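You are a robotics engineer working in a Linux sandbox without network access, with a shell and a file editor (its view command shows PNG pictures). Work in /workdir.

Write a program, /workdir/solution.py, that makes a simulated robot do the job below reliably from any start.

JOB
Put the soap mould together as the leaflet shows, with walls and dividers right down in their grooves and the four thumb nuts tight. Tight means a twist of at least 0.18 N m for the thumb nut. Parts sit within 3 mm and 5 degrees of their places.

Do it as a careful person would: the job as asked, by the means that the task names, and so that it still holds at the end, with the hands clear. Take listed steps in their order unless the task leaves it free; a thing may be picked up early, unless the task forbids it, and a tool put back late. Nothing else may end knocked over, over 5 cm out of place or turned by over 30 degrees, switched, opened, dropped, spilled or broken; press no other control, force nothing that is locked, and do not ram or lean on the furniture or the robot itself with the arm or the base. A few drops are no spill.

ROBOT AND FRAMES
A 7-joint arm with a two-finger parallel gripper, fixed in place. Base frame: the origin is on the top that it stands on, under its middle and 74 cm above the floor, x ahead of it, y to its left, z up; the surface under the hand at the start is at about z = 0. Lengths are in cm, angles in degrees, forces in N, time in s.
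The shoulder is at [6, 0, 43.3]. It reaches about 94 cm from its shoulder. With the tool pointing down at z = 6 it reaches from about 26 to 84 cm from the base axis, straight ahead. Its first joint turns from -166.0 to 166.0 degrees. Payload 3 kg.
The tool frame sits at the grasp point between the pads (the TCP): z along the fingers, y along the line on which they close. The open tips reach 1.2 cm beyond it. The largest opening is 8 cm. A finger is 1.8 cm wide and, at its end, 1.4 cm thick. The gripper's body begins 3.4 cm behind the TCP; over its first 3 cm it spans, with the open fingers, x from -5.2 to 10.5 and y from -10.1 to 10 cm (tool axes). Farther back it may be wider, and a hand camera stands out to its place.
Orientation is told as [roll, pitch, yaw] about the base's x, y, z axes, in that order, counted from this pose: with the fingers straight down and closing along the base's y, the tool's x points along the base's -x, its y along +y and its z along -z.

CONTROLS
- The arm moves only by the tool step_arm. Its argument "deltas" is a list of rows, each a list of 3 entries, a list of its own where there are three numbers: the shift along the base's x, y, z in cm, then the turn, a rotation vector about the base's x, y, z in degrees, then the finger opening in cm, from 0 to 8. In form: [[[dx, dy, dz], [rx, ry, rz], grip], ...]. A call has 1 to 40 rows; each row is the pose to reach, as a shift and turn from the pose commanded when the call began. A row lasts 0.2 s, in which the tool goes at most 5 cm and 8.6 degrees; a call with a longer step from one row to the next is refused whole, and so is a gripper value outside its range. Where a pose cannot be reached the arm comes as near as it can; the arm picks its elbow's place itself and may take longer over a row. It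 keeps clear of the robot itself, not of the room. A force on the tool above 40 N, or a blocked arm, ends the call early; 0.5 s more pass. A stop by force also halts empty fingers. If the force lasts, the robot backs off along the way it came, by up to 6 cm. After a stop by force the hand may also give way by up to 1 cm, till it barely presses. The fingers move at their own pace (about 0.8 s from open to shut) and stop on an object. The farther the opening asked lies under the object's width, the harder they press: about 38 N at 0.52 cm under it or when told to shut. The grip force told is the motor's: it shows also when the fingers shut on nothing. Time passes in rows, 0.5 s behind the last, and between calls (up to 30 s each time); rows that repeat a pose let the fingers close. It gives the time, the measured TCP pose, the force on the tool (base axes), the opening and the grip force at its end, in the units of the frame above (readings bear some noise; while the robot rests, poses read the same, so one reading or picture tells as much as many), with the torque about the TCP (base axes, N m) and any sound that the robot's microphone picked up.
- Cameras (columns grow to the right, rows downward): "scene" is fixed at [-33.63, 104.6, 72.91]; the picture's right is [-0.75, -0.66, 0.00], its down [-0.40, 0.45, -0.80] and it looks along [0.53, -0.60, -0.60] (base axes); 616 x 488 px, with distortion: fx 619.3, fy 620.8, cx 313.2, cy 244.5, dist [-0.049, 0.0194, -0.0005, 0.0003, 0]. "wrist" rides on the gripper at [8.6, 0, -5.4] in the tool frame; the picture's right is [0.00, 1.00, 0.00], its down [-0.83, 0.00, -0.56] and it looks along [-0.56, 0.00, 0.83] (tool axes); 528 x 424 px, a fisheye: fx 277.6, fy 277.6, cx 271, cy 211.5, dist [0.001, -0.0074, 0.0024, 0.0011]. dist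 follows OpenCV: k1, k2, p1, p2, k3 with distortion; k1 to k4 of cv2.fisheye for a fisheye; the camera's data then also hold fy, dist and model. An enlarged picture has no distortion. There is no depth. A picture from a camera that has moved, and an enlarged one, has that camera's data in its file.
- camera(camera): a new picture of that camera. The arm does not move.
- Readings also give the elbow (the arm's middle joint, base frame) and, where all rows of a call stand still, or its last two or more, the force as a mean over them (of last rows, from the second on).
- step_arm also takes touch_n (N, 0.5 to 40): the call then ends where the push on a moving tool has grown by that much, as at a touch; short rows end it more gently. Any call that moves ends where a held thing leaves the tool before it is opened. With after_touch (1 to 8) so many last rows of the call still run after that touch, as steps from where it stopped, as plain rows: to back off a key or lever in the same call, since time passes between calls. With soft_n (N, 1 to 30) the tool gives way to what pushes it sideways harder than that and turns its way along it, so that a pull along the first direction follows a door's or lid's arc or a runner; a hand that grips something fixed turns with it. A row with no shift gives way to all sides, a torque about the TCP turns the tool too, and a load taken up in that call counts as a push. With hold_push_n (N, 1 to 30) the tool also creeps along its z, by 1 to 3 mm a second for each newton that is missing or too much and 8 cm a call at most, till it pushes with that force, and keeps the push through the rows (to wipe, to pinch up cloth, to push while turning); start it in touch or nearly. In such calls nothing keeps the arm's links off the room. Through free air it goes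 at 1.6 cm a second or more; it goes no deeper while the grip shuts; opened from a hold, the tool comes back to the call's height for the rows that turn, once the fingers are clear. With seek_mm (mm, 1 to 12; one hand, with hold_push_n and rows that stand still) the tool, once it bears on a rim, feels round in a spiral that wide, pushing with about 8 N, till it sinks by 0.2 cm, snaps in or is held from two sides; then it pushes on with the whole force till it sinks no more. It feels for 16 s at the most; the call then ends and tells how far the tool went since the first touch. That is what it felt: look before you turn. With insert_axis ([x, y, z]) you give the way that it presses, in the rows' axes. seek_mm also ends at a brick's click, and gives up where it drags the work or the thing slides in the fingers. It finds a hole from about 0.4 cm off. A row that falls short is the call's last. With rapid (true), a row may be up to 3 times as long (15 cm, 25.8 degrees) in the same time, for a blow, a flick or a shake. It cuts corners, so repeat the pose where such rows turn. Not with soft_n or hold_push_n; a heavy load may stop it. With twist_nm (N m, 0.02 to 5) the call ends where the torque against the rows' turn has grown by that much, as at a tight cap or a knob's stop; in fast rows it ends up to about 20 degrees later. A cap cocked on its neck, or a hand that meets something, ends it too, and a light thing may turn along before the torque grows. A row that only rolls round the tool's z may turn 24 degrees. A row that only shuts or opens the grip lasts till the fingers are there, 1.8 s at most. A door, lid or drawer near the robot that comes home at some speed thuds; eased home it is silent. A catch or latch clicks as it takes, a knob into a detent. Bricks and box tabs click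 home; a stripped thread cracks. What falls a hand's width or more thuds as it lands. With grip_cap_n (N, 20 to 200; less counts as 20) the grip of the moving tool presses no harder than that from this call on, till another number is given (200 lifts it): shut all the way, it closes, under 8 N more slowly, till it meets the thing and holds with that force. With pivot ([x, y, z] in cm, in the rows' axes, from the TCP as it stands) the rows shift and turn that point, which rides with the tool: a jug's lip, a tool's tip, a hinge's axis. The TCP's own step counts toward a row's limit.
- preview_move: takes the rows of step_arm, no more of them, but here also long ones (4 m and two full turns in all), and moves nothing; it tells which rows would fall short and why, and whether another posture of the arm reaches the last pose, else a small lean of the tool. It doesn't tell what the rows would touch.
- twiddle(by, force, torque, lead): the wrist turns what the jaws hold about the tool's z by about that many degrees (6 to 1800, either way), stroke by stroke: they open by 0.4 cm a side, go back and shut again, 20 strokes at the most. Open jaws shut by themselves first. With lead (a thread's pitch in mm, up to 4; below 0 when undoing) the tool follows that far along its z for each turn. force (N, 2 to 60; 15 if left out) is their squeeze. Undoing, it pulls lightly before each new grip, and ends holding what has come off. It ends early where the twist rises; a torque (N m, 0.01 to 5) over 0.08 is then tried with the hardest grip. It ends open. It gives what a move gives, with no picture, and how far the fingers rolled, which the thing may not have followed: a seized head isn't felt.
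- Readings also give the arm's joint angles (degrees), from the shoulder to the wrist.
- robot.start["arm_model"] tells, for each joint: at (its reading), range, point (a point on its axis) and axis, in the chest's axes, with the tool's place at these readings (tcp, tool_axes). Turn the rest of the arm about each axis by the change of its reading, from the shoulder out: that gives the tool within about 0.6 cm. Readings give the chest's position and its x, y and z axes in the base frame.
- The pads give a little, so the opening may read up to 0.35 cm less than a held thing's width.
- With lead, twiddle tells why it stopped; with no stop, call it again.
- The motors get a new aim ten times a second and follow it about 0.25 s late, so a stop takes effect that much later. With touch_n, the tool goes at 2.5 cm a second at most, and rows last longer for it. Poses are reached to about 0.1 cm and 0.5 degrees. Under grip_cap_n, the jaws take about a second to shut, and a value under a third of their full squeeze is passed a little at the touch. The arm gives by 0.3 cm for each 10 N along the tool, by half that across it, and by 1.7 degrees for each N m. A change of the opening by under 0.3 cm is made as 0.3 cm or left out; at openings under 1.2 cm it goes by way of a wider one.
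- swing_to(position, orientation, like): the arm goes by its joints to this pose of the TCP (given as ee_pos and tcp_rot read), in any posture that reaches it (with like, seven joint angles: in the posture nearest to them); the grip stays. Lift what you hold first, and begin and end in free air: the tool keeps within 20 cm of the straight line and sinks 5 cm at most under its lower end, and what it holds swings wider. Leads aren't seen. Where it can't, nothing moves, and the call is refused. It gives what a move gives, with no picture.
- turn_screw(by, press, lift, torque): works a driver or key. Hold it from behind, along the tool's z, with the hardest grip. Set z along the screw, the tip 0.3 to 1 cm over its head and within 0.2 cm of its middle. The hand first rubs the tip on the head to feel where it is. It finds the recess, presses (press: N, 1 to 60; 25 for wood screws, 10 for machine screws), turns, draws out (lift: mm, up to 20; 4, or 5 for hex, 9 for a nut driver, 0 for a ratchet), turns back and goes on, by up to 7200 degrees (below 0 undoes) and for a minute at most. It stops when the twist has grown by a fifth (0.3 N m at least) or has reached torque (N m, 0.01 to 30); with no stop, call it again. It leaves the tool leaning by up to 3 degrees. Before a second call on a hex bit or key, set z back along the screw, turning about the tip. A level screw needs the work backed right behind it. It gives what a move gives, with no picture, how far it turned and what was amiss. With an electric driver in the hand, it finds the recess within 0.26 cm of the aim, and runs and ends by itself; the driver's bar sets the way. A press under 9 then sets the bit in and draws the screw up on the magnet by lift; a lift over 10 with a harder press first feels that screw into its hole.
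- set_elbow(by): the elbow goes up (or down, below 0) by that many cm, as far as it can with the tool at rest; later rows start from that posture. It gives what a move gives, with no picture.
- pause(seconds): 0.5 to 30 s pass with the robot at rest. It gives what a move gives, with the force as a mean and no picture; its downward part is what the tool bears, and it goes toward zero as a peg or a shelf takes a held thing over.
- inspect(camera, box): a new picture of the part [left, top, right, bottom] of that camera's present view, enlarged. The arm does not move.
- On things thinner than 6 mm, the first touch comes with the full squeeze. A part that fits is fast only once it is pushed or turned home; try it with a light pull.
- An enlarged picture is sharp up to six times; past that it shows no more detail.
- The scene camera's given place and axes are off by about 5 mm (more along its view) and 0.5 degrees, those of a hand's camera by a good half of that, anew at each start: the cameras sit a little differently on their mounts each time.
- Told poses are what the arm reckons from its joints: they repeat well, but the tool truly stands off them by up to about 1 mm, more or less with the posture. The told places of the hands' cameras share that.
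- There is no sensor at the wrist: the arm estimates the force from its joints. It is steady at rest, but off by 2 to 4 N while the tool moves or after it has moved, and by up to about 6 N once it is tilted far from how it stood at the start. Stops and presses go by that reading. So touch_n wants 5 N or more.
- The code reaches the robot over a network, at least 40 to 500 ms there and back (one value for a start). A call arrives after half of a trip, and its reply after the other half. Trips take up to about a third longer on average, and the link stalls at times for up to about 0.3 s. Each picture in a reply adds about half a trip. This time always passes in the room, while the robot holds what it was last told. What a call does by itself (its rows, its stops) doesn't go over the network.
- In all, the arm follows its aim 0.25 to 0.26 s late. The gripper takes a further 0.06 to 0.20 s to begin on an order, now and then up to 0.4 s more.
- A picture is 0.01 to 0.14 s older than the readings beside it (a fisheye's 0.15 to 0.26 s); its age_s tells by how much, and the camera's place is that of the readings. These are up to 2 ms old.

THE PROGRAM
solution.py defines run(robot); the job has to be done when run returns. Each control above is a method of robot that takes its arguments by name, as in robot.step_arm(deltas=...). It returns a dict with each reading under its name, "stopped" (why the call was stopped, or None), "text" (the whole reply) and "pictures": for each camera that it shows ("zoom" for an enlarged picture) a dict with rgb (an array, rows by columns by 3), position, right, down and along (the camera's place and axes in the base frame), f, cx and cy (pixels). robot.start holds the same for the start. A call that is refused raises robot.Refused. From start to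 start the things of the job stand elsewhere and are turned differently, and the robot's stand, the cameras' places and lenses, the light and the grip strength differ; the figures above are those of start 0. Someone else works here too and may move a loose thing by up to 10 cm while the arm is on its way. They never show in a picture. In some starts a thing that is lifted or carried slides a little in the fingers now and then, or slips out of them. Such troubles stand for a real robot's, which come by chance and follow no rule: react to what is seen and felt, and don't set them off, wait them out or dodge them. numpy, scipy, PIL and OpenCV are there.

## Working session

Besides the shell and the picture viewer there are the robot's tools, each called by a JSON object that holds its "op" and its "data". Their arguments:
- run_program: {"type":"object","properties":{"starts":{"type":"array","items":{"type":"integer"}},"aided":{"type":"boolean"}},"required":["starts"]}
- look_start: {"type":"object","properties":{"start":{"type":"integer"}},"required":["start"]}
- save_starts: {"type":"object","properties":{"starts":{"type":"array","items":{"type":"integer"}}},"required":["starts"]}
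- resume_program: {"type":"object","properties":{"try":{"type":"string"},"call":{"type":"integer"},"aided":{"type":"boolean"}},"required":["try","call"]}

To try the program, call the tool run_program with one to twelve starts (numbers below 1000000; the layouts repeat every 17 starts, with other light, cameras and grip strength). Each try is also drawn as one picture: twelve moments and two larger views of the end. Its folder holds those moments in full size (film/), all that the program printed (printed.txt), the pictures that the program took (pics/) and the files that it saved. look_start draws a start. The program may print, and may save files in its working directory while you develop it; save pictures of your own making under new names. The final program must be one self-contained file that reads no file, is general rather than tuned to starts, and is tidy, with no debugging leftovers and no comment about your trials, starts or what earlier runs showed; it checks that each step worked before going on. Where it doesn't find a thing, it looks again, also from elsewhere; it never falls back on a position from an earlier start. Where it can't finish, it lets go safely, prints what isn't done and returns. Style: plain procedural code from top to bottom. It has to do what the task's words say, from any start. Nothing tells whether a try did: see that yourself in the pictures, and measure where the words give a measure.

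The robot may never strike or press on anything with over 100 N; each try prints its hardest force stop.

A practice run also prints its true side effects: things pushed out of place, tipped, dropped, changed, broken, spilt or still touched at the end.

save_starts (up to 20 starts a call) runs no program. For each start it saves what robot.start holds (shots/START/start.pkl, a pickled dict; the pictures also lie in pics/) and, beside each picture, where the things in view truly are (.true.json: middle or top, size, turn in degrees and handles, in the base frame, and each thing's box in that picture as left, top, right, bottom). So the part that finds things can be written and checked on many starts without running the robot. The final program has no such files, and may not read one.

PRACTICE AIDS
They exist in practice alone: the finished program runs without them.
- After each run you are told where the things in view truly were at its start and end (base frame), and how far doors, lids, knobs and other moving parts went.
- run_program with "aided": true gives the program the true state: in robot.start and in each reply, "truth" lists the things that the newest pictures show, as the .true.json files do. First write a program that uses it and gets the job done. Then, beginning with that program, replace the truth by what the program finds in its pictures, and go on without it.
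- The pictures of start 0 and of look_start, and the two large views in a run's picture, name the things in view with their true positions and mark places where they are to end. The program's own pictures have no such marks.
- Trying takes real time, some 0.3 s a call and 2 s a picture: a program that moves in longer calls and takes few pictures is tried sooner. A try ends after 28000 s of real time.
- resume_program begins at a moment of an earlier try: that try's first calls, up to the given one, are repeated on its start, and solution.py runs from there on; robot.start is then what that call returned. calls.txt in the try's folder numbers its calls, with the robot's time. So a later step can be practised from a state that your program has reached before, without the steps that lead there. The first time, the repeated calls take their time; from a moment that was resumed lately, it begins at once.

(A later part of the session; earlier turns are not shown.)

```bash
cd /workdir; ls; wc -l src/*.py dev/hooks.py solution.py; cat dev/hooks.py
```

```text
__pycache__
dev
mk.sh
pics
runs
shots
solution.py
src
start0
   131 src/10_head.py
   233 src/20_arm.py
   113 src/30_cam.py
   230 src/40_see.py
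   390 src/50_find.py
   367 src/60_handle.py
   294 src/70_job.py
    46 dev/hooks.py
  1804 solution.py
  3608 total


import pickle, time
np.set_printoptions(precision=2,suppress=True,legacy='1.25',linewidth=200)
LF=open('log.pkl','wb'); CAP=2300
LOG=[]; _wv=wrist_view; _run=run
def fmt(a):
    if isinstance(a,np.ndarray) and a.shape==(4,4):
        return str(a[:3,3].round(2))+str(Rotation.from_matrix(a[:3,:3]).as_euler('xyz',degrees=True).round(1))
    if isinstance(a,(float,np.floating)): return f'{a:.2f}'
    return str(a)
TR=open('trace.txt','w')
def trace(*a): print(f"{S.reading['t']:.0f} #{len(LOG)-1}",*map(fmt,a),file=TR,flush=True)
_print=print
def print(*a,**k):
    if 'file' not in k: trace('PRINT',*a)
    _print(*a,**k)
def wrist_view(picture):
    import sys,copy
    p=dict(picture); f=sys._getframe(1); names=[]
    while f and len(names)<3:
        if f.f_code.co_name not in('look','look_closely'): names.append(f.f_code.co_name)
        f=f.f_back
    p['tag']=names[0]; p['rep']={k:v for k,v in S.reading.items() if k not in('pictures','truth','arm_model')}; p['aim']=S.aim; p['truth']=S.truth
    p['state']=dict(lens=S.lens_error,base=getattr(S,'base',None),loose=[(q.kind.name,q.pose) for q in S.loose],fitted=[(q.kind.name,q.pose) for q in S.fitted],held=S.held and (S.held.kind.name,getattr(S.held,'in_hand',None)),racks=list(S.racks))
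    p['rgb']=np.asarray(p['rgb'],np.uint8); pickle.dump(p,LF); LF.flush(); LOG.append(0); return _wv(picture)
class Spy:
    def __init__(s,r): s.r=r; s.start=r.start; s.Refused=r.Refused
    def __getattr__(s,n):
        def call(**k):
            if S.reading['t']>CAP: raise SystemError('time cap')
            out=getattr(s.r,n)(**k)
            if n in('camera','inspect'): S.truth=out.get('truth')
            if n in('step_arm','swing_to') and out['stopped'] and 'changed by as much' not in out['stopped']: trace('STOP',n,out['stopped'][:110],out['ee_pos'])
            return out
        return call
QUICK=True
if QUICK:
    CAP=1400
    def twist_nut(*a): return True
    def nut_is_tight(n): return True
def run(robot):
    S.truth=None; t=time.time()
    try: _run(Spy(robot))
    finally:
        trace('real time',round(time.time()-t),'cpu',round(time.process_time()))
```

```bash
cd /workdir; cat src/10_head.py src/20_arm.py src/30_cam.py
```

```text
"""Puts the soap mould together: side walls, end walls, dividers, clamp bars, thumb nuts.

Lengths are in cm and angles in degrees. A pose is a 4 x 4 matrix. A part's own frame sits in the
middle of its top face, with x along its length, y toward its grooves and z up.
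"""
import itertools
from types import SimpleNamespace as Record

import cv2
import numpy as np
from scipy import ndimage
from scipy.optimize import differential_evolution, least_squares, linprog
from scipy.spatial.transform import Rotation

# The kit. Notches are (place along the length, width, depth) and holes (place, radius). A part is
# held so far off its middle and so deep under its top; it starts to engage so high over its seat.
BASE = Record(name="base", size=(26.6, 17.2, 0.2), stuff="white", notches=[], holes=[])
SIDE = Record(name="side wall", count=2, size=(26.0, 2.0, 4.5), stuff="wood", offset=1.0, depth=1.6, entry=6.4,
              notches=[(-9.6, 1.3, 0.6), (0.0, 0.5, 0.6), (9.6, 1.3, 0.6)], holes=[(-11.2, 0.375), (11.2, 0.375)])
END = Record(name="end wall", count=2, size=(12.7, 1.2, 4.5), stuff="wood", offset=0.0, depth=1.6, entry=4.5,
             notches=[(0.0, 0.5, 0.4)], holes=[])
LONG = Record(name="long divider", count=1, size=(18.7, 0.4, 4.4), stuff="blue", offset=1.0, depth=1.6, entry=4.5,
              notches=[(0.0, 0.5, 0.4)], holes=[])
SHORT = Record(name="short divider", count=1, size=(12.7, 0.4, 4.4), stuff="blue", offset=-1.7, depth=1.6, entry=4.5,
               notches=[], holes=[])
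BAR = Record(name="clamp bar", count=2, size=(17.0, 3.4, 1.2), stuff="red", offset=0.0, depth=-0.12, entry=1.9,
             notches=[], holes=[(-6.8, 0.4), (6.8, 0.4)])
NUT = Record(name="thumb nut", count=4, size=(2.6, 2.6, 2.4), stuff="black", entry=0.7, notches=[], holes=[])
KIT, DIVIDERS = [SIDE, END, LONG, SHORT, BAR, NUT], [LONG, SHORT]
STUD_U, STUD_V, STUD_HEIGHT, STUD_RADIUS = 11.2, 6.8, 6.4, 0.3
KNOB_RADIUS, KNOB_HEIGHT, COLLAR_RADIUS, THREAD_LEAD = 1.27, 1.25, 0.85, 1.0
TWIST, LEAST_TWIST, LEAST_ROLL = 0.25, 0.21, 1300.0
BOARD_TOP, BASE_TOP = 1.2, 3.2
BOARD = ((-40.0, -19.5, -BASE_TOP), (40.0, 13.5, BOARD_TOP - BASE_TOP))
RACK_PLACES = {END.name: 4.5, LONG.name: 7.0, SHORT.name: 4.5}
ON_FLAT = (0.3, 0.3, 0.003, 0.01, 0.01, 1.5)

# Colour weights that are higher on a stuff than round it, and their least sum for each unit of brightness.
LIKENESS = {"white": np.array([0, 0, 1.0]), "wood": np.array([0, 1.0, -1.0]), "blue": np.array([-1.0, 0, 1.0]),
            "red": np.array([1.0, -1.7, 0]), "black": np.array([-1.0, 0, 0])}
LEAST = {"white": 0.75, "wood": 0.15, "blue": 0.15, "red": -0.05}

# The robot: its hand as boxes in the tool frame, its camera's mount and the stand under it.
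TIP = 1.2
HAND_BOXES = [((-2.1, -10.1, -10.0), (2.1, 10.1, -3.4)), ((-5.2, -1.7, -8.2), (-3.0, 1.7, -4.6)),
              ((-4.5, -4.5, -17.0), (4.5, 4.5, -10.0))]
CAMERA_OUTLINE = [(7.6, -6.3), (8.6, -5.6), (9.6, -5.0), (10.9, -7.0), (9.0, -8.3), (6.0, -7.4), (4.0, -8.4)]
LENS = np.array([8.6, 0.0, -5.43])
STAND = ((-20.5, -12.5, 6.8), (15.2, 21.3, 10.2))
SHOULDER = np.array([6.0, 0.0])
DOWN = np.diag([-1.0, 1.0, -1.0])
UP = np.array([0.0, 0.0, 1.0])
TRAVEL_Z, LOOKOUT_Z = 15.5, 34.0
PATIENCE = 1000.0
SEARCH_PLACES = np.array([(u, v, -BASE_TOP) for u, v in (
    (35, -1), (10, -19), (-8, -19), (-35, -1), (-46, -6), (-22, -22), (0, -30), (22, -22), (46, -6), (24, 6), (0, 0), (-24, 6))])

S = Record()


class Trouble(Exception):
    """A step did not work out."""


# ---------------------------------------------------------------- poses

def turn(vector):
    return cv2.Rodrigues(np.radians(np.array(vector, float)))[0]


def turn_vector(matrix):
    return Rotation.from_matrix(matrix).as_rotvec(degrees=True)


def pose(place=(0, 0, 0), axes=np.eye(3)):
    result = np.eye(4)
    result[:3, :3], result[:3, 3] = axes, place
    return result


def level(place, yaw=0.0):
    return pose(place, turn([0, 0, yaw]))


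def hand_down(place, yaw):
    """The tool pointing down, its camera looking toward the given yaw."""
    return pose(place, turn([0, 0, yaw]) @ DOWN)


def shifted(frame, shift):
    return pose(frame[:3, 3] + shift, frame[:3, :3])


def apply(frame, points):
    return np.asarray(points, float) @ frame[:3, :3].T + frame[:3, 3]


def inv(frame):
    return np.linalg.inv(frame)


def unit(vector):
    return vector / (np.linalg.norm(vector, axis=-1, keepdims=True) + 1e-12)


def heading(vector):
    return np.degrees(np.arctan2(vector[1], vector[0]))


def wrap(angle, low=-180.0):
    return (angle - low) % 360 + low


def tilt(frame):
    return np.degrees(np.arccos(np.clip(frame[2, 2], -1, 1)))


def level_way(yaw):
    return np.array([np.cos(np.radians(yaw)), np.sin(np.radians(yaw)), 0.0])


def nudged(frame, change):
    """A pose shifted along and turned about its own axes."""
    return frame @ pose(change[:3], turn(change[3:]))


def apart(a, b):
    """The level distance between two poses."""
    return np.linalg.norm(a[:2, 3] - b[:2, 3])


# ---------------------------------------------------------------- reach and clearance

def forward(joints):
    """The tool's pose, the Jacobian and the joints' places for given joint angles."""
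    model, frame, axes, places = S.model, pose(S.chest), [], []
    for axis, point, angle in zip(model["axis"], model["point"], np.asarray(joints) - model["at"]):
        axis = unit(np.array(axis))
        axes.append(frame[:3, :3] @ axis)
        places.append(apply(frame, point))
        rotation = turn(axis * angle)
        frame = frame @ pose(point - rotation @ point, rotation)
    tool = frame @ pose(model["tcp"], np.array(model["tool_axes"]).T)
    axes, places = np.array(axes), np.array(places)
    return tool, np.vstack([np.cross(axes, tool[:3, 3] - places).T, 30 * axes.T]), places


def posture(tool):
    """Joint angles with the elbow up that reach a pose, or None."""
    low, high = np.array(S.model["range"]).T + np.array([[2, 2, 144, 24, 2, 2, 8], [-2, -2, -144, -1, -2, -2, -8]])
    bearing = heading(tool[:2, 3] - SHOULDER)
    joints = np.array([bearing, 25, 0, 115, 0, 40, wrap(bearing + 90 - heading(tool[:, 1]), -225)])
    for count in range(45):
        now, jacobian, _ = forward(joints)
        error = np.r_[tool[:3, 3] - now[:3, 3], 30 * np.radians(turn_vector(tool[:3, :3] @ now[:3, :3].T))]
        if count > 12 and np.linalg.norm(error) < 0.03:
            return joints if low[6] < joints[6] < high[6] else None
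        pull = -np.radians(joints) * [0, 0, 0.3, 0, 0.15, 0, 0] * (count < 25)
        damping = np.eye(6) * (4 if count < 10 else 0.3)
        change = pull + jacobian.T @ np.linalg.solve(jacobian @ jacobian.T + damping, error - jacobian @ pull)
        joints = np.clip(joints + np.degrees(change) / max(1, abs(change).max() / 0.3), low, high)
    return None


def box(frame, low, high):
    """A box as the way into its frame and its half sizes."""
    low, high = np.array(low, float), np.array(high, float)
    return inv(frame @ pose((low + high) / 2)), (high - low) / 2


def part_box(kind, frame):
    length, width, height = kind.size
    return box(frame, (-length / 2, -width / 2, -height), (length / 2, width / 2, 0))


def box_points(low, high, gap):
    sides = [np.linspace(a, b, int(np.ceil((b - a) / gap)) + 1) for a, b in zip(low, high)]
    points = np.stack(np.meshgrid(*sides), -1).reshape(-1, 3)
    return points[(np.isclose(points, low) | np.isclose(points, high)).any(1)]


def part_points(kind):
    length, width, height = kind.size
    return box_points((-length / 2, -width / 2, -height), (length / 2, width / 2, 0), 0.8)


def finger_boxes(opening):
    half = opening / 2
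    one = [((-0.9, half, -1.0), (0.9, half + 1.4, TIP)), ((-1.05, half + 0.8, -3.4), (1.05, half + 2.5, -1.0))]
    return one + [((low[0], -high[1], low[2]), (high[0], -low[1], high[2])) for low, high in one]


def hand_points(opening):
    return np.vstack([S.body_points] + [box_points(low, high, 0.7) for low, high in finger_boxes(opening)])


def box_gaps(points, boxes):
    """Each point's distance to the nearest box; below zero inside."""
    result = np.full(len(points), 99.0)
    for into, half in boxes:
        out = abs(apply(into, points)) - half
        result = np.minimum(result, np.linalg.norm(np.maximum(out, 0), axis=1) + np.minimum(out.max(1), 0))
    return result


def gaps(points, boxes):
    """Each point's distance to the nearest box or the table."""
    return np.minimum(points[:, 2], box_gaps(points, boxes))


def part_boxes(parts, margin=0.0):
    return [(into, half + [margin, margin, 0]) for into, half in (part_box(part.kind, part.pose) for part in parts)]


def obstacles(skip=None):
    """Boxes round everything known, except for one part."""
    return S.fixtures + part_boxes([part for part in S.loose + S.fitted if part is not skip])


def clearance(tool, opening, skip=None):
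    """The room round the fingers, or that round the hand less a margin if this is less."""
    near = [(into, half) for into, half in obstacles(skip) if (abs(apply(into, tool[:3, 3])) < half + 20).all()]
    room = gaps(apply(tool, hand_points(opening)), near)
    room[:len(S.body_points)] -= 0.4
    return room.min()


def reachable(tool):
    """Whether the arm reaches a pose with its wrist clear of things."""
    wrist = apply(tool, [0, 0, -20.7]) - [*SHOULDER, S.chest[2]]
    joints = posture(tool) if np.linalg.norm(wrist) < 82 else None
    return joints is not None and gaps(forward(joints)[2][5:7], S.fixtures).min() > 6.5


# ---------------------------------------------------------------- moving

def measured():
    axes = Rotation.from_euler("xyz", S.reading["tcp_rot"], degrees=True).as_matrix() @ DOWN
    return pose(S.reading["ee_pos"], axes)


def check_load():
    """Keeps track of the part in the hand, and makes sure that the fingers still have it."""
    part = S.held
    if part is not None:
        part.pose = S.aim @ part.in_hand
        if "left the tool" in str(S.reading["stopped"]) or S.reading["gripper_width"] < 0.4 * part.kind.size[1]:
            S.held, S.dropped, S.way_out = None, part, []
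            raise Trouble(f"the {part.kind.name} has slipped out of the fingers")


def run_rows(poses, opening=None, **options):
    """Sends the tool through the poses; tells whether it got to the last one unhindered."""
    opening = S.opening if opening is None else opening
    start = S.aim
    rows = [[(row[:3, 3] - start[:3, 3]).tolist(), turn_vector(row[:3, :3] @ start[:3, :3].T).tolist(),
             float(opening)] for row in poses]
    try:
        S.reading = S.robot.step_arm(deltas=rows, **options)
    except S.robot.Refused as refusal:
        raise Trouble(f"a move was refused ({refusal})")
    S.opening, now = opening, measured()
    off = np.linalg.norm(now[:3, 3] - poses[-1][:3, 3])
    twist = np.linalg.norm(turn_vector(now[:3, :3] @ poses[-1][:3, :3].T))
    arrived = not S.reading["stopped"] and off < 0.7 and twist < 2.5 and "hold_push_n" not in options
    S.aim = poses[-1] if arrived else now
    check_load()
    return arrived


def line(start, end, stride=3.0, swing=7.0):
    shift, spin = end[:3, 3] - start[:3, 3], turn_vector(end[:3, :3] @ start[:3, :3].T)
    count = int(min(38, max(1, np.ceil(np.linalg.norm(shift) / stride), np.ceil(np.linalg.norm(spin) / swing))))
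    return [pose(start[:3, 3] + shift * k / count, turn(spin * k / count) @ start[:3, :3])
            for k in range(1, count + 1)]


def move(goal, opening=None, stride=3.0, **options):
    """A straight move; tells whether the tool arrived."""
    return run_rows(line(S.aim, goal, stride) + [goal], opening, **options)


def set_fingers(opening):
    run_rows([S.aim], opening)
    return S.reading["gripper_width"]


def overhead(tool):
    """The nearest pose in free air at travelling height with the same attitude, or None."""
    outward = unit(np.array([*(tool[:2, 3] - SHOULDER), 0]))
    sense = 1 if np.linalg.norm(tool[:2, 3] - SHOULDER) < 50 else -1
    for step in (0, 1.5, 3, 5, 7, 10, 14):
        top = shifted(tool, UP * max(0, TRAVEL_Z - tool[2, 3]) + sense * step * outward)
        if clearance(top, S.opening) > 1.0 and reachable(top):
            return top
    return None


def swung(goal, joints):
    """One move by the joints; tells whether the robot took it."""
    angles = Rotation.from_matrix(goal[:3, :3] @ DOWN).as_euler("xyz", degrees=True)
    try:
        S.reading = S.robot.swing_to(position=goal[:3, 3].tolist(), orientation=angles.tolist(),
                                     like=joints.tolist())
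    except S.robot.Refused:
        trace("refused", S.aim, goal, joints.round(), S.reading["joint angles"])
        return False
    arrived = not S.reading["stopped"] and np.linalg.norm(measured()[:3, 3] - goal[:3, 3]) < 1.0
    S.aim = goal if arrived else measured()
    check_load()
    if not arrived:
        raise Trouble(f"a move was stopped ({S.reading['stopped']})")
    return True


def swing(goal, splits=3):
    """A move by the joints, cut into shorter ones where it is refused or would bulge out into something."""
    joints, now = posture(goal), np.array(S.reading["joint angles"])
    if joints is None:
        raise Trouble("a place is out of reach")
    points = hand_points(S.opening)
    if S.held is not None:
        points = np.vstack([points, apply(S.held.in_hand, part_points(S.held.kind))])
    boxes = obstacles()
    way = [forward(now + (joints - now) * share)[0] for share in np.linspace(0, 1, 13)]
    room = [gaps(apply(tool, points), boxes).min() for tool in way]
    if min(room) > min(room[0], room[-1], 3.0) - (0.6 if splits else 1.5) and swung(goal, joints):
        return
    halfway = (S.aim[:3, 3] + goal[:3, 3]) / 2
    for place in (halfway + 2 * UP, way[6][:3, 3] + 4 * UP, way[6][:3, 3] + 10 * UP) if splits else ():
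        middle = overhead(pose(place, way[6][:3, :3]))
        if middle is not None:
            swing(middle, splits - 1)
            swing(goal, splits - 1)
            return
    raise Trouble("the arm finds no free way")


def rise():
    """Takes the tool up to travelling height: the way it came down, or else straight up."""
    way, S.way_out = S.way_out or [shifted(S.aim, UP * np.clip(TRAVEL_Z - S.aim[2, 3], 0, 5))], []
    if S.aim[2, 3] < TRAVEL_Z - 0.1:
        for step in way:
            if step[2, 3] > S.aim[2, 3] + 0.1 and not move(step, stride=1.5):
                break
    if S.aim[2, 3] < TRAVEL_Z - 0.1:
        top = overhead(S.aim)
        if not move(shifted(S.aim, UP * (TRAVEL_Z - S.aim[2, 3])) if top is None else top) and S.aim[2, 3] < 13:
            raise Trouble("the way up is blocked")


def travel(goal):
    """Goes over everything to a pose in free air."""
    rise()
    if not (apart(S.aim, goal) < 6 and posture_change(goal) < 20 and move(goal)):
        swing(goal)


def posture_change(goal):
    """The largest change of a joint angle that a pose takes."""
    joints = posture(goal)
    return 999.0 if joints is None else abs(joints - S.reading["joint angles"]).max()


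# ---------------------------------------------------------------- cameras

def camera_view(picture):
    """A picture with its camera's pose as told."""
    axes = np.array([picture["right"], picture["down"], picture["along"]], float).T
    told = pose(picture["position"], Rotation.from_matrix(axes).as_matrix())
    return Record(rgb=np.asarray(picture["rgb"], np.float32), told=told, pose=told,
                  focal=np.array([picture["f"], picture.get("fy", picture["f"])]),
                  centre=np.array([picture["cx"], picture["cy"]]),
                  model=picture.get("model"), dist=picture.get("dist"), hand=[])


def wrist_view(picture):
    """A wrist picture with the calibrated camera pose, the tool's pose and the hand's boxes."""
    view = camera_view(picture)
    S.mounts.append(inv(measured()) @ view.told)
    mount = np.median(S.mounts, axis=0)
    mount = pose(mount[:3, 3], Rotation.from_matrix(mount[:3, :3]).as_matrix())
    view.pose, view.tool = view.told @ S.lens_error, view.told @ inv(mount)
    width = S.reading["gripper_width"]
    view.hand = [box(view.tool, np.array(low) - 0.15, np.array(high) + 0.15)
                 for low, high in finger_boxes(width) + HAND_BOXES[:1]]
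    return view


def look():
    S.robot.pause(seconds=0.5)
    return wrist_view(S.robot.camera(camera="wrist")["pictures"]["wrist"])


def look_closely(point, radius):
    """An enlarged picture of what lies within a radius of a point."""
    view = look()
    half = max(44.0, view.focal[0] * radius / np.linalg.norm(point - view.pose[:3, 3]))
    middle = np.clip(project(view, point), half + 1, np.array(view.rgb.shape[1::-1]) - half - 1)
    try:
        reply = S.robot.inspect(camera="wrist", box=[*(middle - half).tolist(), *(middle + half).tolist()])
    except S.robot.Refused:
        return view
    close = wrist_view(reply["pictures"]["zoom"])
    close.rgb = cv2.resize(close.rgb, None, fx=0.5, fy=0.5, interpolation=cv2.INTER_AREA)
    close.focal, close.centre = close.focal / 2, close.centre / 2 - 0.25
    return close


def go_to_lookout(point, height, yaw=None, lead=0.4, unlike=None):
    """Takes the camera so high over a point and so many heights short of it, or as nearly so as it can.

    It looks toward the given yaw if there is one, and not from the same side as the view named unlike.
    """
    options = []
    start = heading(S.aim[:, 1]) - 90 if yaw is None else yaw
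    for spin, share, more in itertools.product(range(-180, 180, 15), (1, 0.8, 0.65), (0, 0.2, -0.2, -0.4, 0.45)):
        lens = point + height * share * (UP - max(lead + more, 0.0) * level_way(start + spin))
        tool = hand_down(lens, start + spin) @ pose(-LENS)
        outward = tool[:2, 3] - SHOULDER
        reach = np.linalg.norm(outward)
        for wanted in {np.clip(reach, 27, 78), np.clip(reach, 33, 72)}:
            shift = np.array([*(outward * (wanted / reach - 1)), max(0.0, TRAVEL_Z - tool[2, 3])])
            cost = abs(spin) / (150 if yaw is None else 60) + 4 * (1 - share) + 7 * abs(more) + np.linalg.norm(shift)
            if unlike is not None and unit(lens + shift - point) @ unit(unlike.pose[:3, 3] - point) > 0.87:
                cost += 6
            options.append((cost, shifted(tool, shift)))
    tools = (tool for _, tool in sorted(options, key=lambda option: option[0]))
    for tool in itertools.islice((tool for tool in tools if clearance(tool, 8.0) > 2.5 and reachable(tool)), 0, 30, 10):
        try:
            return travel(tool)
        except Trouble:
            continue
    raise Trouble("there is no place to look from")


def project(view, points):
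    """Pixel places of points in the base frame."""
    local = (np.asarray(points, float) - view.pose[:3, 3]) @ view.pose[:3, :3]
    if view.model == "fisheye":
        radius = np.hypot(local[..., 0], local[..., 1]) + 1e-9
        angle = np.arctan2(radius, local[..., 2])
        bent = angle * np.polyval([*view.dist[::-1], 1.0], np.minimum(angle, 1.4) ** 2)
        flat = local[..., :2] * (bent / radius)[..., None]
    else:
        flat = local[..., :2] / np.maximum(local[..., 2:], 1e-3)
        if view.dist is not None:
            square = np.minimum((flat ** 2).sum(-1, keepdims=True), 3.0)
            flat = flat * np.polyval([view.dist[4], view.dist[1], view.dist[0], 1.0], square)
    return flat * view.focal + view.centre


def in_picture(view, pixels, margin=3):
    rows, columns = view.rgb.shape[:2]
    inside = ((pixels > margin) & (pixels < np.array([columns, rows]) - 1 - margin)).all(-1)
    if view.model == "fisheye":
        inside &= np.linalg.norm(pixels - view.centre, axis=-1) < 1.08 * view.focal[0]
    return inside


def hidden(view, points, boxes):
    """Which points lie behind one of the boxes."""
    result = np.zeros(points.shape[:-1], bool)
    for into, half in boxes:
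        start = apply(into, view.pose[:3, 3])
        way = apply(into, points) - start + 1e-9
        first, second = (-half - start) / way, (half - start) / way
        enter, leave = np.minimum(first, second).max(-1), np.maximum(first, second).min(-1)
        result |= (enter < leave) & (enter < 1) & (leave > 0)
    return result


def colours(view, pixels):
    pixels = pixels.astype(np.float32)
    return cv2.remap(view.rgb, pixels[..., 0], pixels[..., 1], cv2.INTER_LINEAR, borderMode=cv2.BORDER_REPLICATE)
```

```bash
cd /workdir; cat src/40_see.py
```

```text
# ---------------------------------------------------------------- fitting a part's edges to pictures

def prism_edges(corners, top, bottom, gap, closed=True):
    """Points on a prism's edges, as rows of place, direction and the two faces' normals."""
    corners = np.c_[corners, np.zeros(len(corners))]
    sides = list(zip(corners, np.roll(corners, -1, 0)))[:None if closed else -1]
    normals = [np.cross(unit(b - a), UP) for a, b in sides]
    rows = []
    for index, (a, b) in enumerate(sides):
        length = np.linalg.norm(b - a)
        count = int(np.ceil(length / gap)) if length > 3.5 or length < 0.35 else max(3, int(2 * length / gap))
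        for share in (np.arange(count) + 1) / (count + 1):
            rows.append([a + (b - a) * share + top * UP, unit(b - a), UP, normals[index]])
            if bottom is not None:
                rows.append([a + (b - a) * share + bottom * UP, unit(b - a), -UP, normals[index]])
        if bottom is not None:
            for height in np.linspace(top, bottom, int((top - bottom) / gap) + 4)[1:-1]:
                rows.append([a + height * UP, UP, normals[index - 1], normals[index]])
    return np.array(rows)


def ring(radius, count=24, middle=0.0):
    angles = np.arange(count) * 2 * np.pi / count
    return np.c_[middle + radius * np.cos(angles), radius * np.sin(angles)]


def edges_of(kind):
    """A kind's edge points, and which of them show even where both of their faces are in view."""
    if not hasattr(kind, "edges"):
        x, y, height = kind.size[0] / 2, kind.size[1] / 2, kind.size[2]
        pale = kind is BASE or kind.stuff == "wood"
        if kind is NUT:
            rows = prism_edges(ring(KNOB_RADIUS), 0, -KNOB_HEIGHT, 0.4)
        else:
            rows = prism_edges([(-x, -y), (x, -y), (x, y), (-x, y)], 0, None if pale else -height, 0.45)
        marks = [np.zeros((0, 4, 3))]
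        for place, width, depth in kind.notches:
            on_rim = (rows[:, 0, 2] == 0) & (rows[:, 0, 1] > y - depth - 0.01)
            rows = rows[~(on_rim & (abs(rows[:, 0, 0] - place) < width / 2 + 0.1))]
            a, b = place + width / 2, place - width / 2
            notch = prism_edges([(a, y), (a, y - depth), (b, y - depth), (b, y)], 0, None, 0.3, False)
            marks.append(notch[notch[:, 0, 1] > 0.01 - y])
        marks += [prism_edges(ring(radius, 10, place)[::-1], 0, None, 0.4) for place, radius in kind.holes]
        kind.edges = np.concatenate([rows] + marks)
        kind.marks = np.arange(len(kind.edges)) >= len(rows)
        kind.plain = kind.marks | pale
    return kind.edges, kind.plain


def visible_edges(view, kind, frame, blockers):
    """The edge points that a view shows, as rows of place, direction and outward direction."""
    rows, plain = edges_of(kind)
    toward = apply(inv(frame), view.pose[:3, 3]) - rows[:, 0]
    first, second = (rows[:, 2] * toward).sum(1) > 0, (rows[:, 3] * toward).sum(1) > 0
    rows = np.stack([rows[:, 0], rows[:, 1], np.where(first[:, None], rows[:, 3], rows[:, 2])], 1)
    rows = rows[np.where(plain, first, first != second)]
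    places = apply(frame, rows[:, 0] + 0.1 * rows[:, 2]) + 0.12 * UP
    return rows[in_picture(view, project(view, places), 5) & ~hidden(view, places, view.hand + blockers)]


def contrast(view, kind, frames, blockers=(), step=0.16):
    """For each of several poses, how well the part's stuff lies inside its outline and not outside."""
    rows = visible_edges(view, kind, frames[len(frames) // 2], list(blockers))[::2]
    if len(rows) < 5:
        return np.zeros(len(frames))
    frames = np.array(frames)
    inner, outer = [colours(view, project(view, (rows[:, 0] + sign * step * rows[:, 2]) @
                                          frames[:, :3, :3].transpose(0, 2, 1) + frames[:, None, :3, 3]))
                    for sign in (-1, 1)]
    rise = (inner - outer) @ LIKENESS[kind.stuff] / (inner.mean(-1) + outer.mean(-1) + 20)
    return np.clip(rise / 0.1, -0.5, 1).mean(1)


def find_edges(view, kind, frame, rows, reach):
    """Looks across each edge point for the edge; gives its pixel, the normal and whether it was found."""
    places = apply(frame, rows[:, 0])
    pixels = project(view, places)
    along = unit(project(view, apply(frame, rows[:, 0] + 0.02 * rows[:, 1])) - pixels)
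    normal = along[:, ::-1] * [1, -1]
    normal *= np.sign(((project(view, apply(frame, rows[:, 0] + 0.02 * rows[:, 2])) - pixels) * normal).sum(1))[:, None]
    scale = view.focal[0] / np.linalg.norm(places - view.pose[:3, 3], axis=1)
    widths = np.clip(reach * scale, 2.0, 25.0)[:, None]
    steps = np.arange(-np.ceil(widths.max()) - 3, np.ceil(widths.max()) + 3.1, 0.5)
    strip = sum(colours(view, (pixels + side * along)[:, None] + steps[:, None] * normal[:, None])
                for side in (-1.3, 0, 1.3)) / 3
    slope = ndimage.gaussian_filter1d(strip, 2.0, axis=1, order=1)
    falling = ndimage.gaussian_filter1d(strip @ LIKENESS[kind.stuff], 2.6, axis=1, order=1) < 0
    strength = np.linalg.norm(slope, axis=2)
    relative = strength / (ndimage.gaussian_filter1d(strip.mean(2), 4.0, axis=1) + 15)
    peak = (strength >= ndimage.maximum_filter1d(strength, 5, axis=1)) & falling & (relative > 0.014)
    merit = peak * (abs(steps) <= widths) * np.sqrt(np.minimum(relative, 0.12)) * np.exp(-(steps / widths) ** 2)
    best, each = np.clip(merit.argmax(1), 1, len(steps) - 2), np.arange(len(rows))
    before, at, after = (strength[each, best + k] for k in (-1, 0, 1))
    offset = steps[best] + 0.25 * np.clip((before - after) / (before - 2 * at + after - 1e-9), -1, 1)
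    return pixels + offset[:, None] * normal, normal, merit.max(1) > 0, scale


def misfit(view, frame, rows, sighting):
    pixels, normal, found, _ = sighting
    return ((project(view, apply(frame, rows[:, 0])) - pixels) * normal).sum(1) * found


def fit(views, kind, guess, leeway, blockers=(), reaches=(0.5, 0.25, 0.12, 0.1)):
    """Fits a part's pose to its edges; gives the pose and the share of edge points that agree.

    The leeway tells how far the guess may be off along and about the part's own axes.
    """
    leeway, change, agree = np.array(leeway, float), np.zeros(6), []
    for reach in reaches:
        frame = nudged(guess, change * leeway)
        shown = [(view, visible_edges(view, kind, frame, list(blockers))) for view in views]
        seen = [(view, rows, find_edges(view, kind, frame, rows, reach)) for view, rows in shown if len(rows) > 3]
        if not seen:
            return guess, 0.0
        slack = np.concatenate([np.maximum(0.5, 0.2 * reach * sighting[3]) for _, _, sighting in seen])

        def errors(trial):
            off = np.concatenate([misfit(view, nudged(guess, trial * leeway), rows, sighting)
                                  for view, rows, sighting in seen]) / slack
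            return np.r_[np.sign(off) * np.sqrt(np.log1p(off ** 2)), 1.5 * trial]

        change = least_squares(errors, change, method="lm", max_nfev=70).x
        agree = [sighting[2] & (abs(misfit(view, nudged(guess, change * leeway), rows, sighting))
                                < 0.7 + 0.03 * sighting[3]) for view, rows, sighting in seen]
    agree = np.concatenate(agree)
    return nudged(guess, change * leeway), agree.sum() / max(len(agree), 20)


def settle(views, kind, guess, spans, blockers=()):
    """The pose of most contrast on a grid of changes about a guess; spans are (reach, step) for each axis."""
    grids = [np.arange(-reach, reach + 1e-6, step) for reach, step in spans]
    frames = [nudged(guess, np.array(change)) for change in itertools.product(*grids)]
    return frames[int(np.argmax(sum(contrast(view, kind, frames, blockers) for view in views)))]


# ---------------------------------------------------------------- finding things anywhere in a picture

def plan_view(view, middle, radius, grain, blockers=()):
    """The picture laid out on the level plane through a point, and where it shows that plane."""
    steps = np.arange(-radius, radius + 1e-6, grain)
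    points = np.stack([*np.meshgrid(steps, steps), np.zeros((len(steps),) * 2)], -1) + middle
    pixels = project(view, points)
    valid = in_picture(view, pixels)
    coarse = hidden(view, points[::3, ::3], view.hand + list(blockers))
    valid &= ~np.repeat(np.repeat(coarse, 3, 0), 3, 1)[:len(steps), :len(steps)]
    return colours(view, pixels), valid, points


def aim_point(view, height):
    """The middle of what a camera sees well of a level plane."""
    ahead, drop = view.pose[:3, 2], view.pose[2, 3] - height
    reach = drop * ahead[:2] / max(-ahead[2], 0.3) * (0.5 if view.model == "fisheye" else 1.0)
    return np.array([*(view.pose[:2, 3] + reach), height])


def strips(view, kind, top, blockers=()):
    """Level poses at which a strip of the kind's length, width and stuff stands out, the best first."""
    middle, grain = aim_point(view, top), 0.4 if kind is BASE else 0.2
    flat, valid, _ = plan_view(view, middle, 160 * grain, grain, blockers)
    layers = np.dstack([flat @ LIKENESS[kind.stuff].astype(np.float32), flat.mean(2), valid]).astype(np.float32)
    size, centre = len(layers), (len(layers) - 1) / 2
    length, width = (int(round(side / grain)) | 1 for side in kind.size[:2])
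    aside = int(round((kind.size[1] / 2 + (0.9 if kind.size[1] > 3 else 0.4)) / grain))
    beyond, found = length // 2 + 7, []
    for angle in np.arange(0, 180, 2.0 if kind.size[1] < 3 else 4.0):
        spin = cv2.getRotationMatrix2D((centre, centre), angle, 1)
        turned = cv2.blur(cv2.warpAffine(layers, spin, (size, size)), (3, 1))
        inside = cv2.blur(turned, (1, max(1, width - 2)))
        flanks = np.maximum(np.roll(turned[..., 0], aside, 0), np.roll(turned[..., 0], -aside, 0))
        shown = np.roll(turned[..., 2], aside, 0) * np.roll(turned[..., 2], -aside, 0) > 0.9
        ridge = np.clip((inside[..., 0] - flanks) / (0.14 * inside[..., 1] + 2), 0, 1)
        ridge *= shown & (inside[..., 0] > LEAST[kind.stuff] * inside[..., 1])
        more = cv2.blur(np.where(shown, ridge, np.float32(0.4)), (9, 1))
        score = cv2.blur(ridge, (length, 1)) - 0.4 * (np.roll(more, beyond, 1) + np.roll(more, -beyond, 1))
        for _ in range(3):
            row, column = np.unravel_index(score.argmax(), score.shape)
            if score[row, column] < 0.5:
                break
            place = (cv2.invertAffineTransform(spin) @ [column, row, 1] - centre) * grain
            found.append((float(score[row, column]), level(middle + [*place, 0], angle)))
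            score[max(0, row - width - 4):row + width + 4, max(0, column - length):column + length] = 0
    best = []
    for score, frame in sorted(found, key=lambda item: -item[0]):
        if not any(overlap(kind, frame, kind, other) for _, other in best):
            best.append((score, frame))
    return best[:3]


def overlap(kind, frame, other_kind, other_frame):
    """Whether two parts, seen from above, lie for a good part in the same place."""
    spine = np.outer(np.linspace(-0.5, 0.5, 9), [kind.size[0] - 1, 0, 0])
    local = apply(inv(other_frame) @ frame, spine)
    return (abs(local[:, :2]) < np.array(other_kind.size[:2]) / 2 + 0.8).all(1).mean() > 0.3


def dark_spots(view, top, blockers):
    """Places where a black thing of a nut's size stands out, each with a score."""
    flat, valid, points = plan_view(view, aim_point(view, top), 32.0, 0.2, blockers)
    shade = np.log(cv2.GaussianBlur(flat, (0, 0), 1.0)[..., 0] + 10)
    inside = cv2.GaussianBlur(shade, (0, 0), 2.5)
    around = np.sort([np.roll(shade, offset.astype(int), (0, 1)) for offset in np.round(ring(10.5, 16))], 0)
    tint = cv2.GaussianBlur(flat[..., 0] - flat[..., 2], (0, 0), 2.0)
    score = (around[3:10].mean(0) - inside) * (abs(tint) < 11) * ndimage.binary_erosion(valid, iterations=8)
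    peaks = (score > 0.3) & (score == ndimage.maximum_filter(score, 19))
    return list(zip(score[peaks], points[peaks]))


def calibrate(views, guess):
    """Fits the wrist camera's mounting error and the base's pose to views of the base from several sides."""
    leeway, change = np.array([0.4, 0.4, 0.4, 0.5, 0.5, 0.5, 2, 2, 3]), np.zeros(9)

    def place(trial):
        S.lens_error = nudged(pose(), (trial * leeway)[:6])
        for view in views:
            view.pose = view.told @ S.lens_error
        return guess @ level([*(trial * leeway)[6:8], 0], trial[8] * leeway[8])

    def errors(trial):
        frame = place(trial)
        off = np.concatenate([misfit(view, frame, rows, sighting) for view, rows, sighting in seen]) / slack
        return np.r_[np.sign(off) * np.sqrt(np.log1p(off ** 2)), trial]

    for reach in (1.5, 0.8, 0.3, 0.15, 0.12):
        frame, slack = place(change), max(0.4, 3 * reach)
        shown = [(view, visible_edges(view, BASE, frame, obstacles())) for view in views]
        seen = [(view, rows, find_edges(view, BASE, frame, rows, reach)) for view, rows in shown if len(rows) > 3]
        change = least_squares(errors, change, method="lm", max_nfev=100).x
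    return fit(views, BASE, place(change), ON_FLAT, obstacles(), (0.12,))
```

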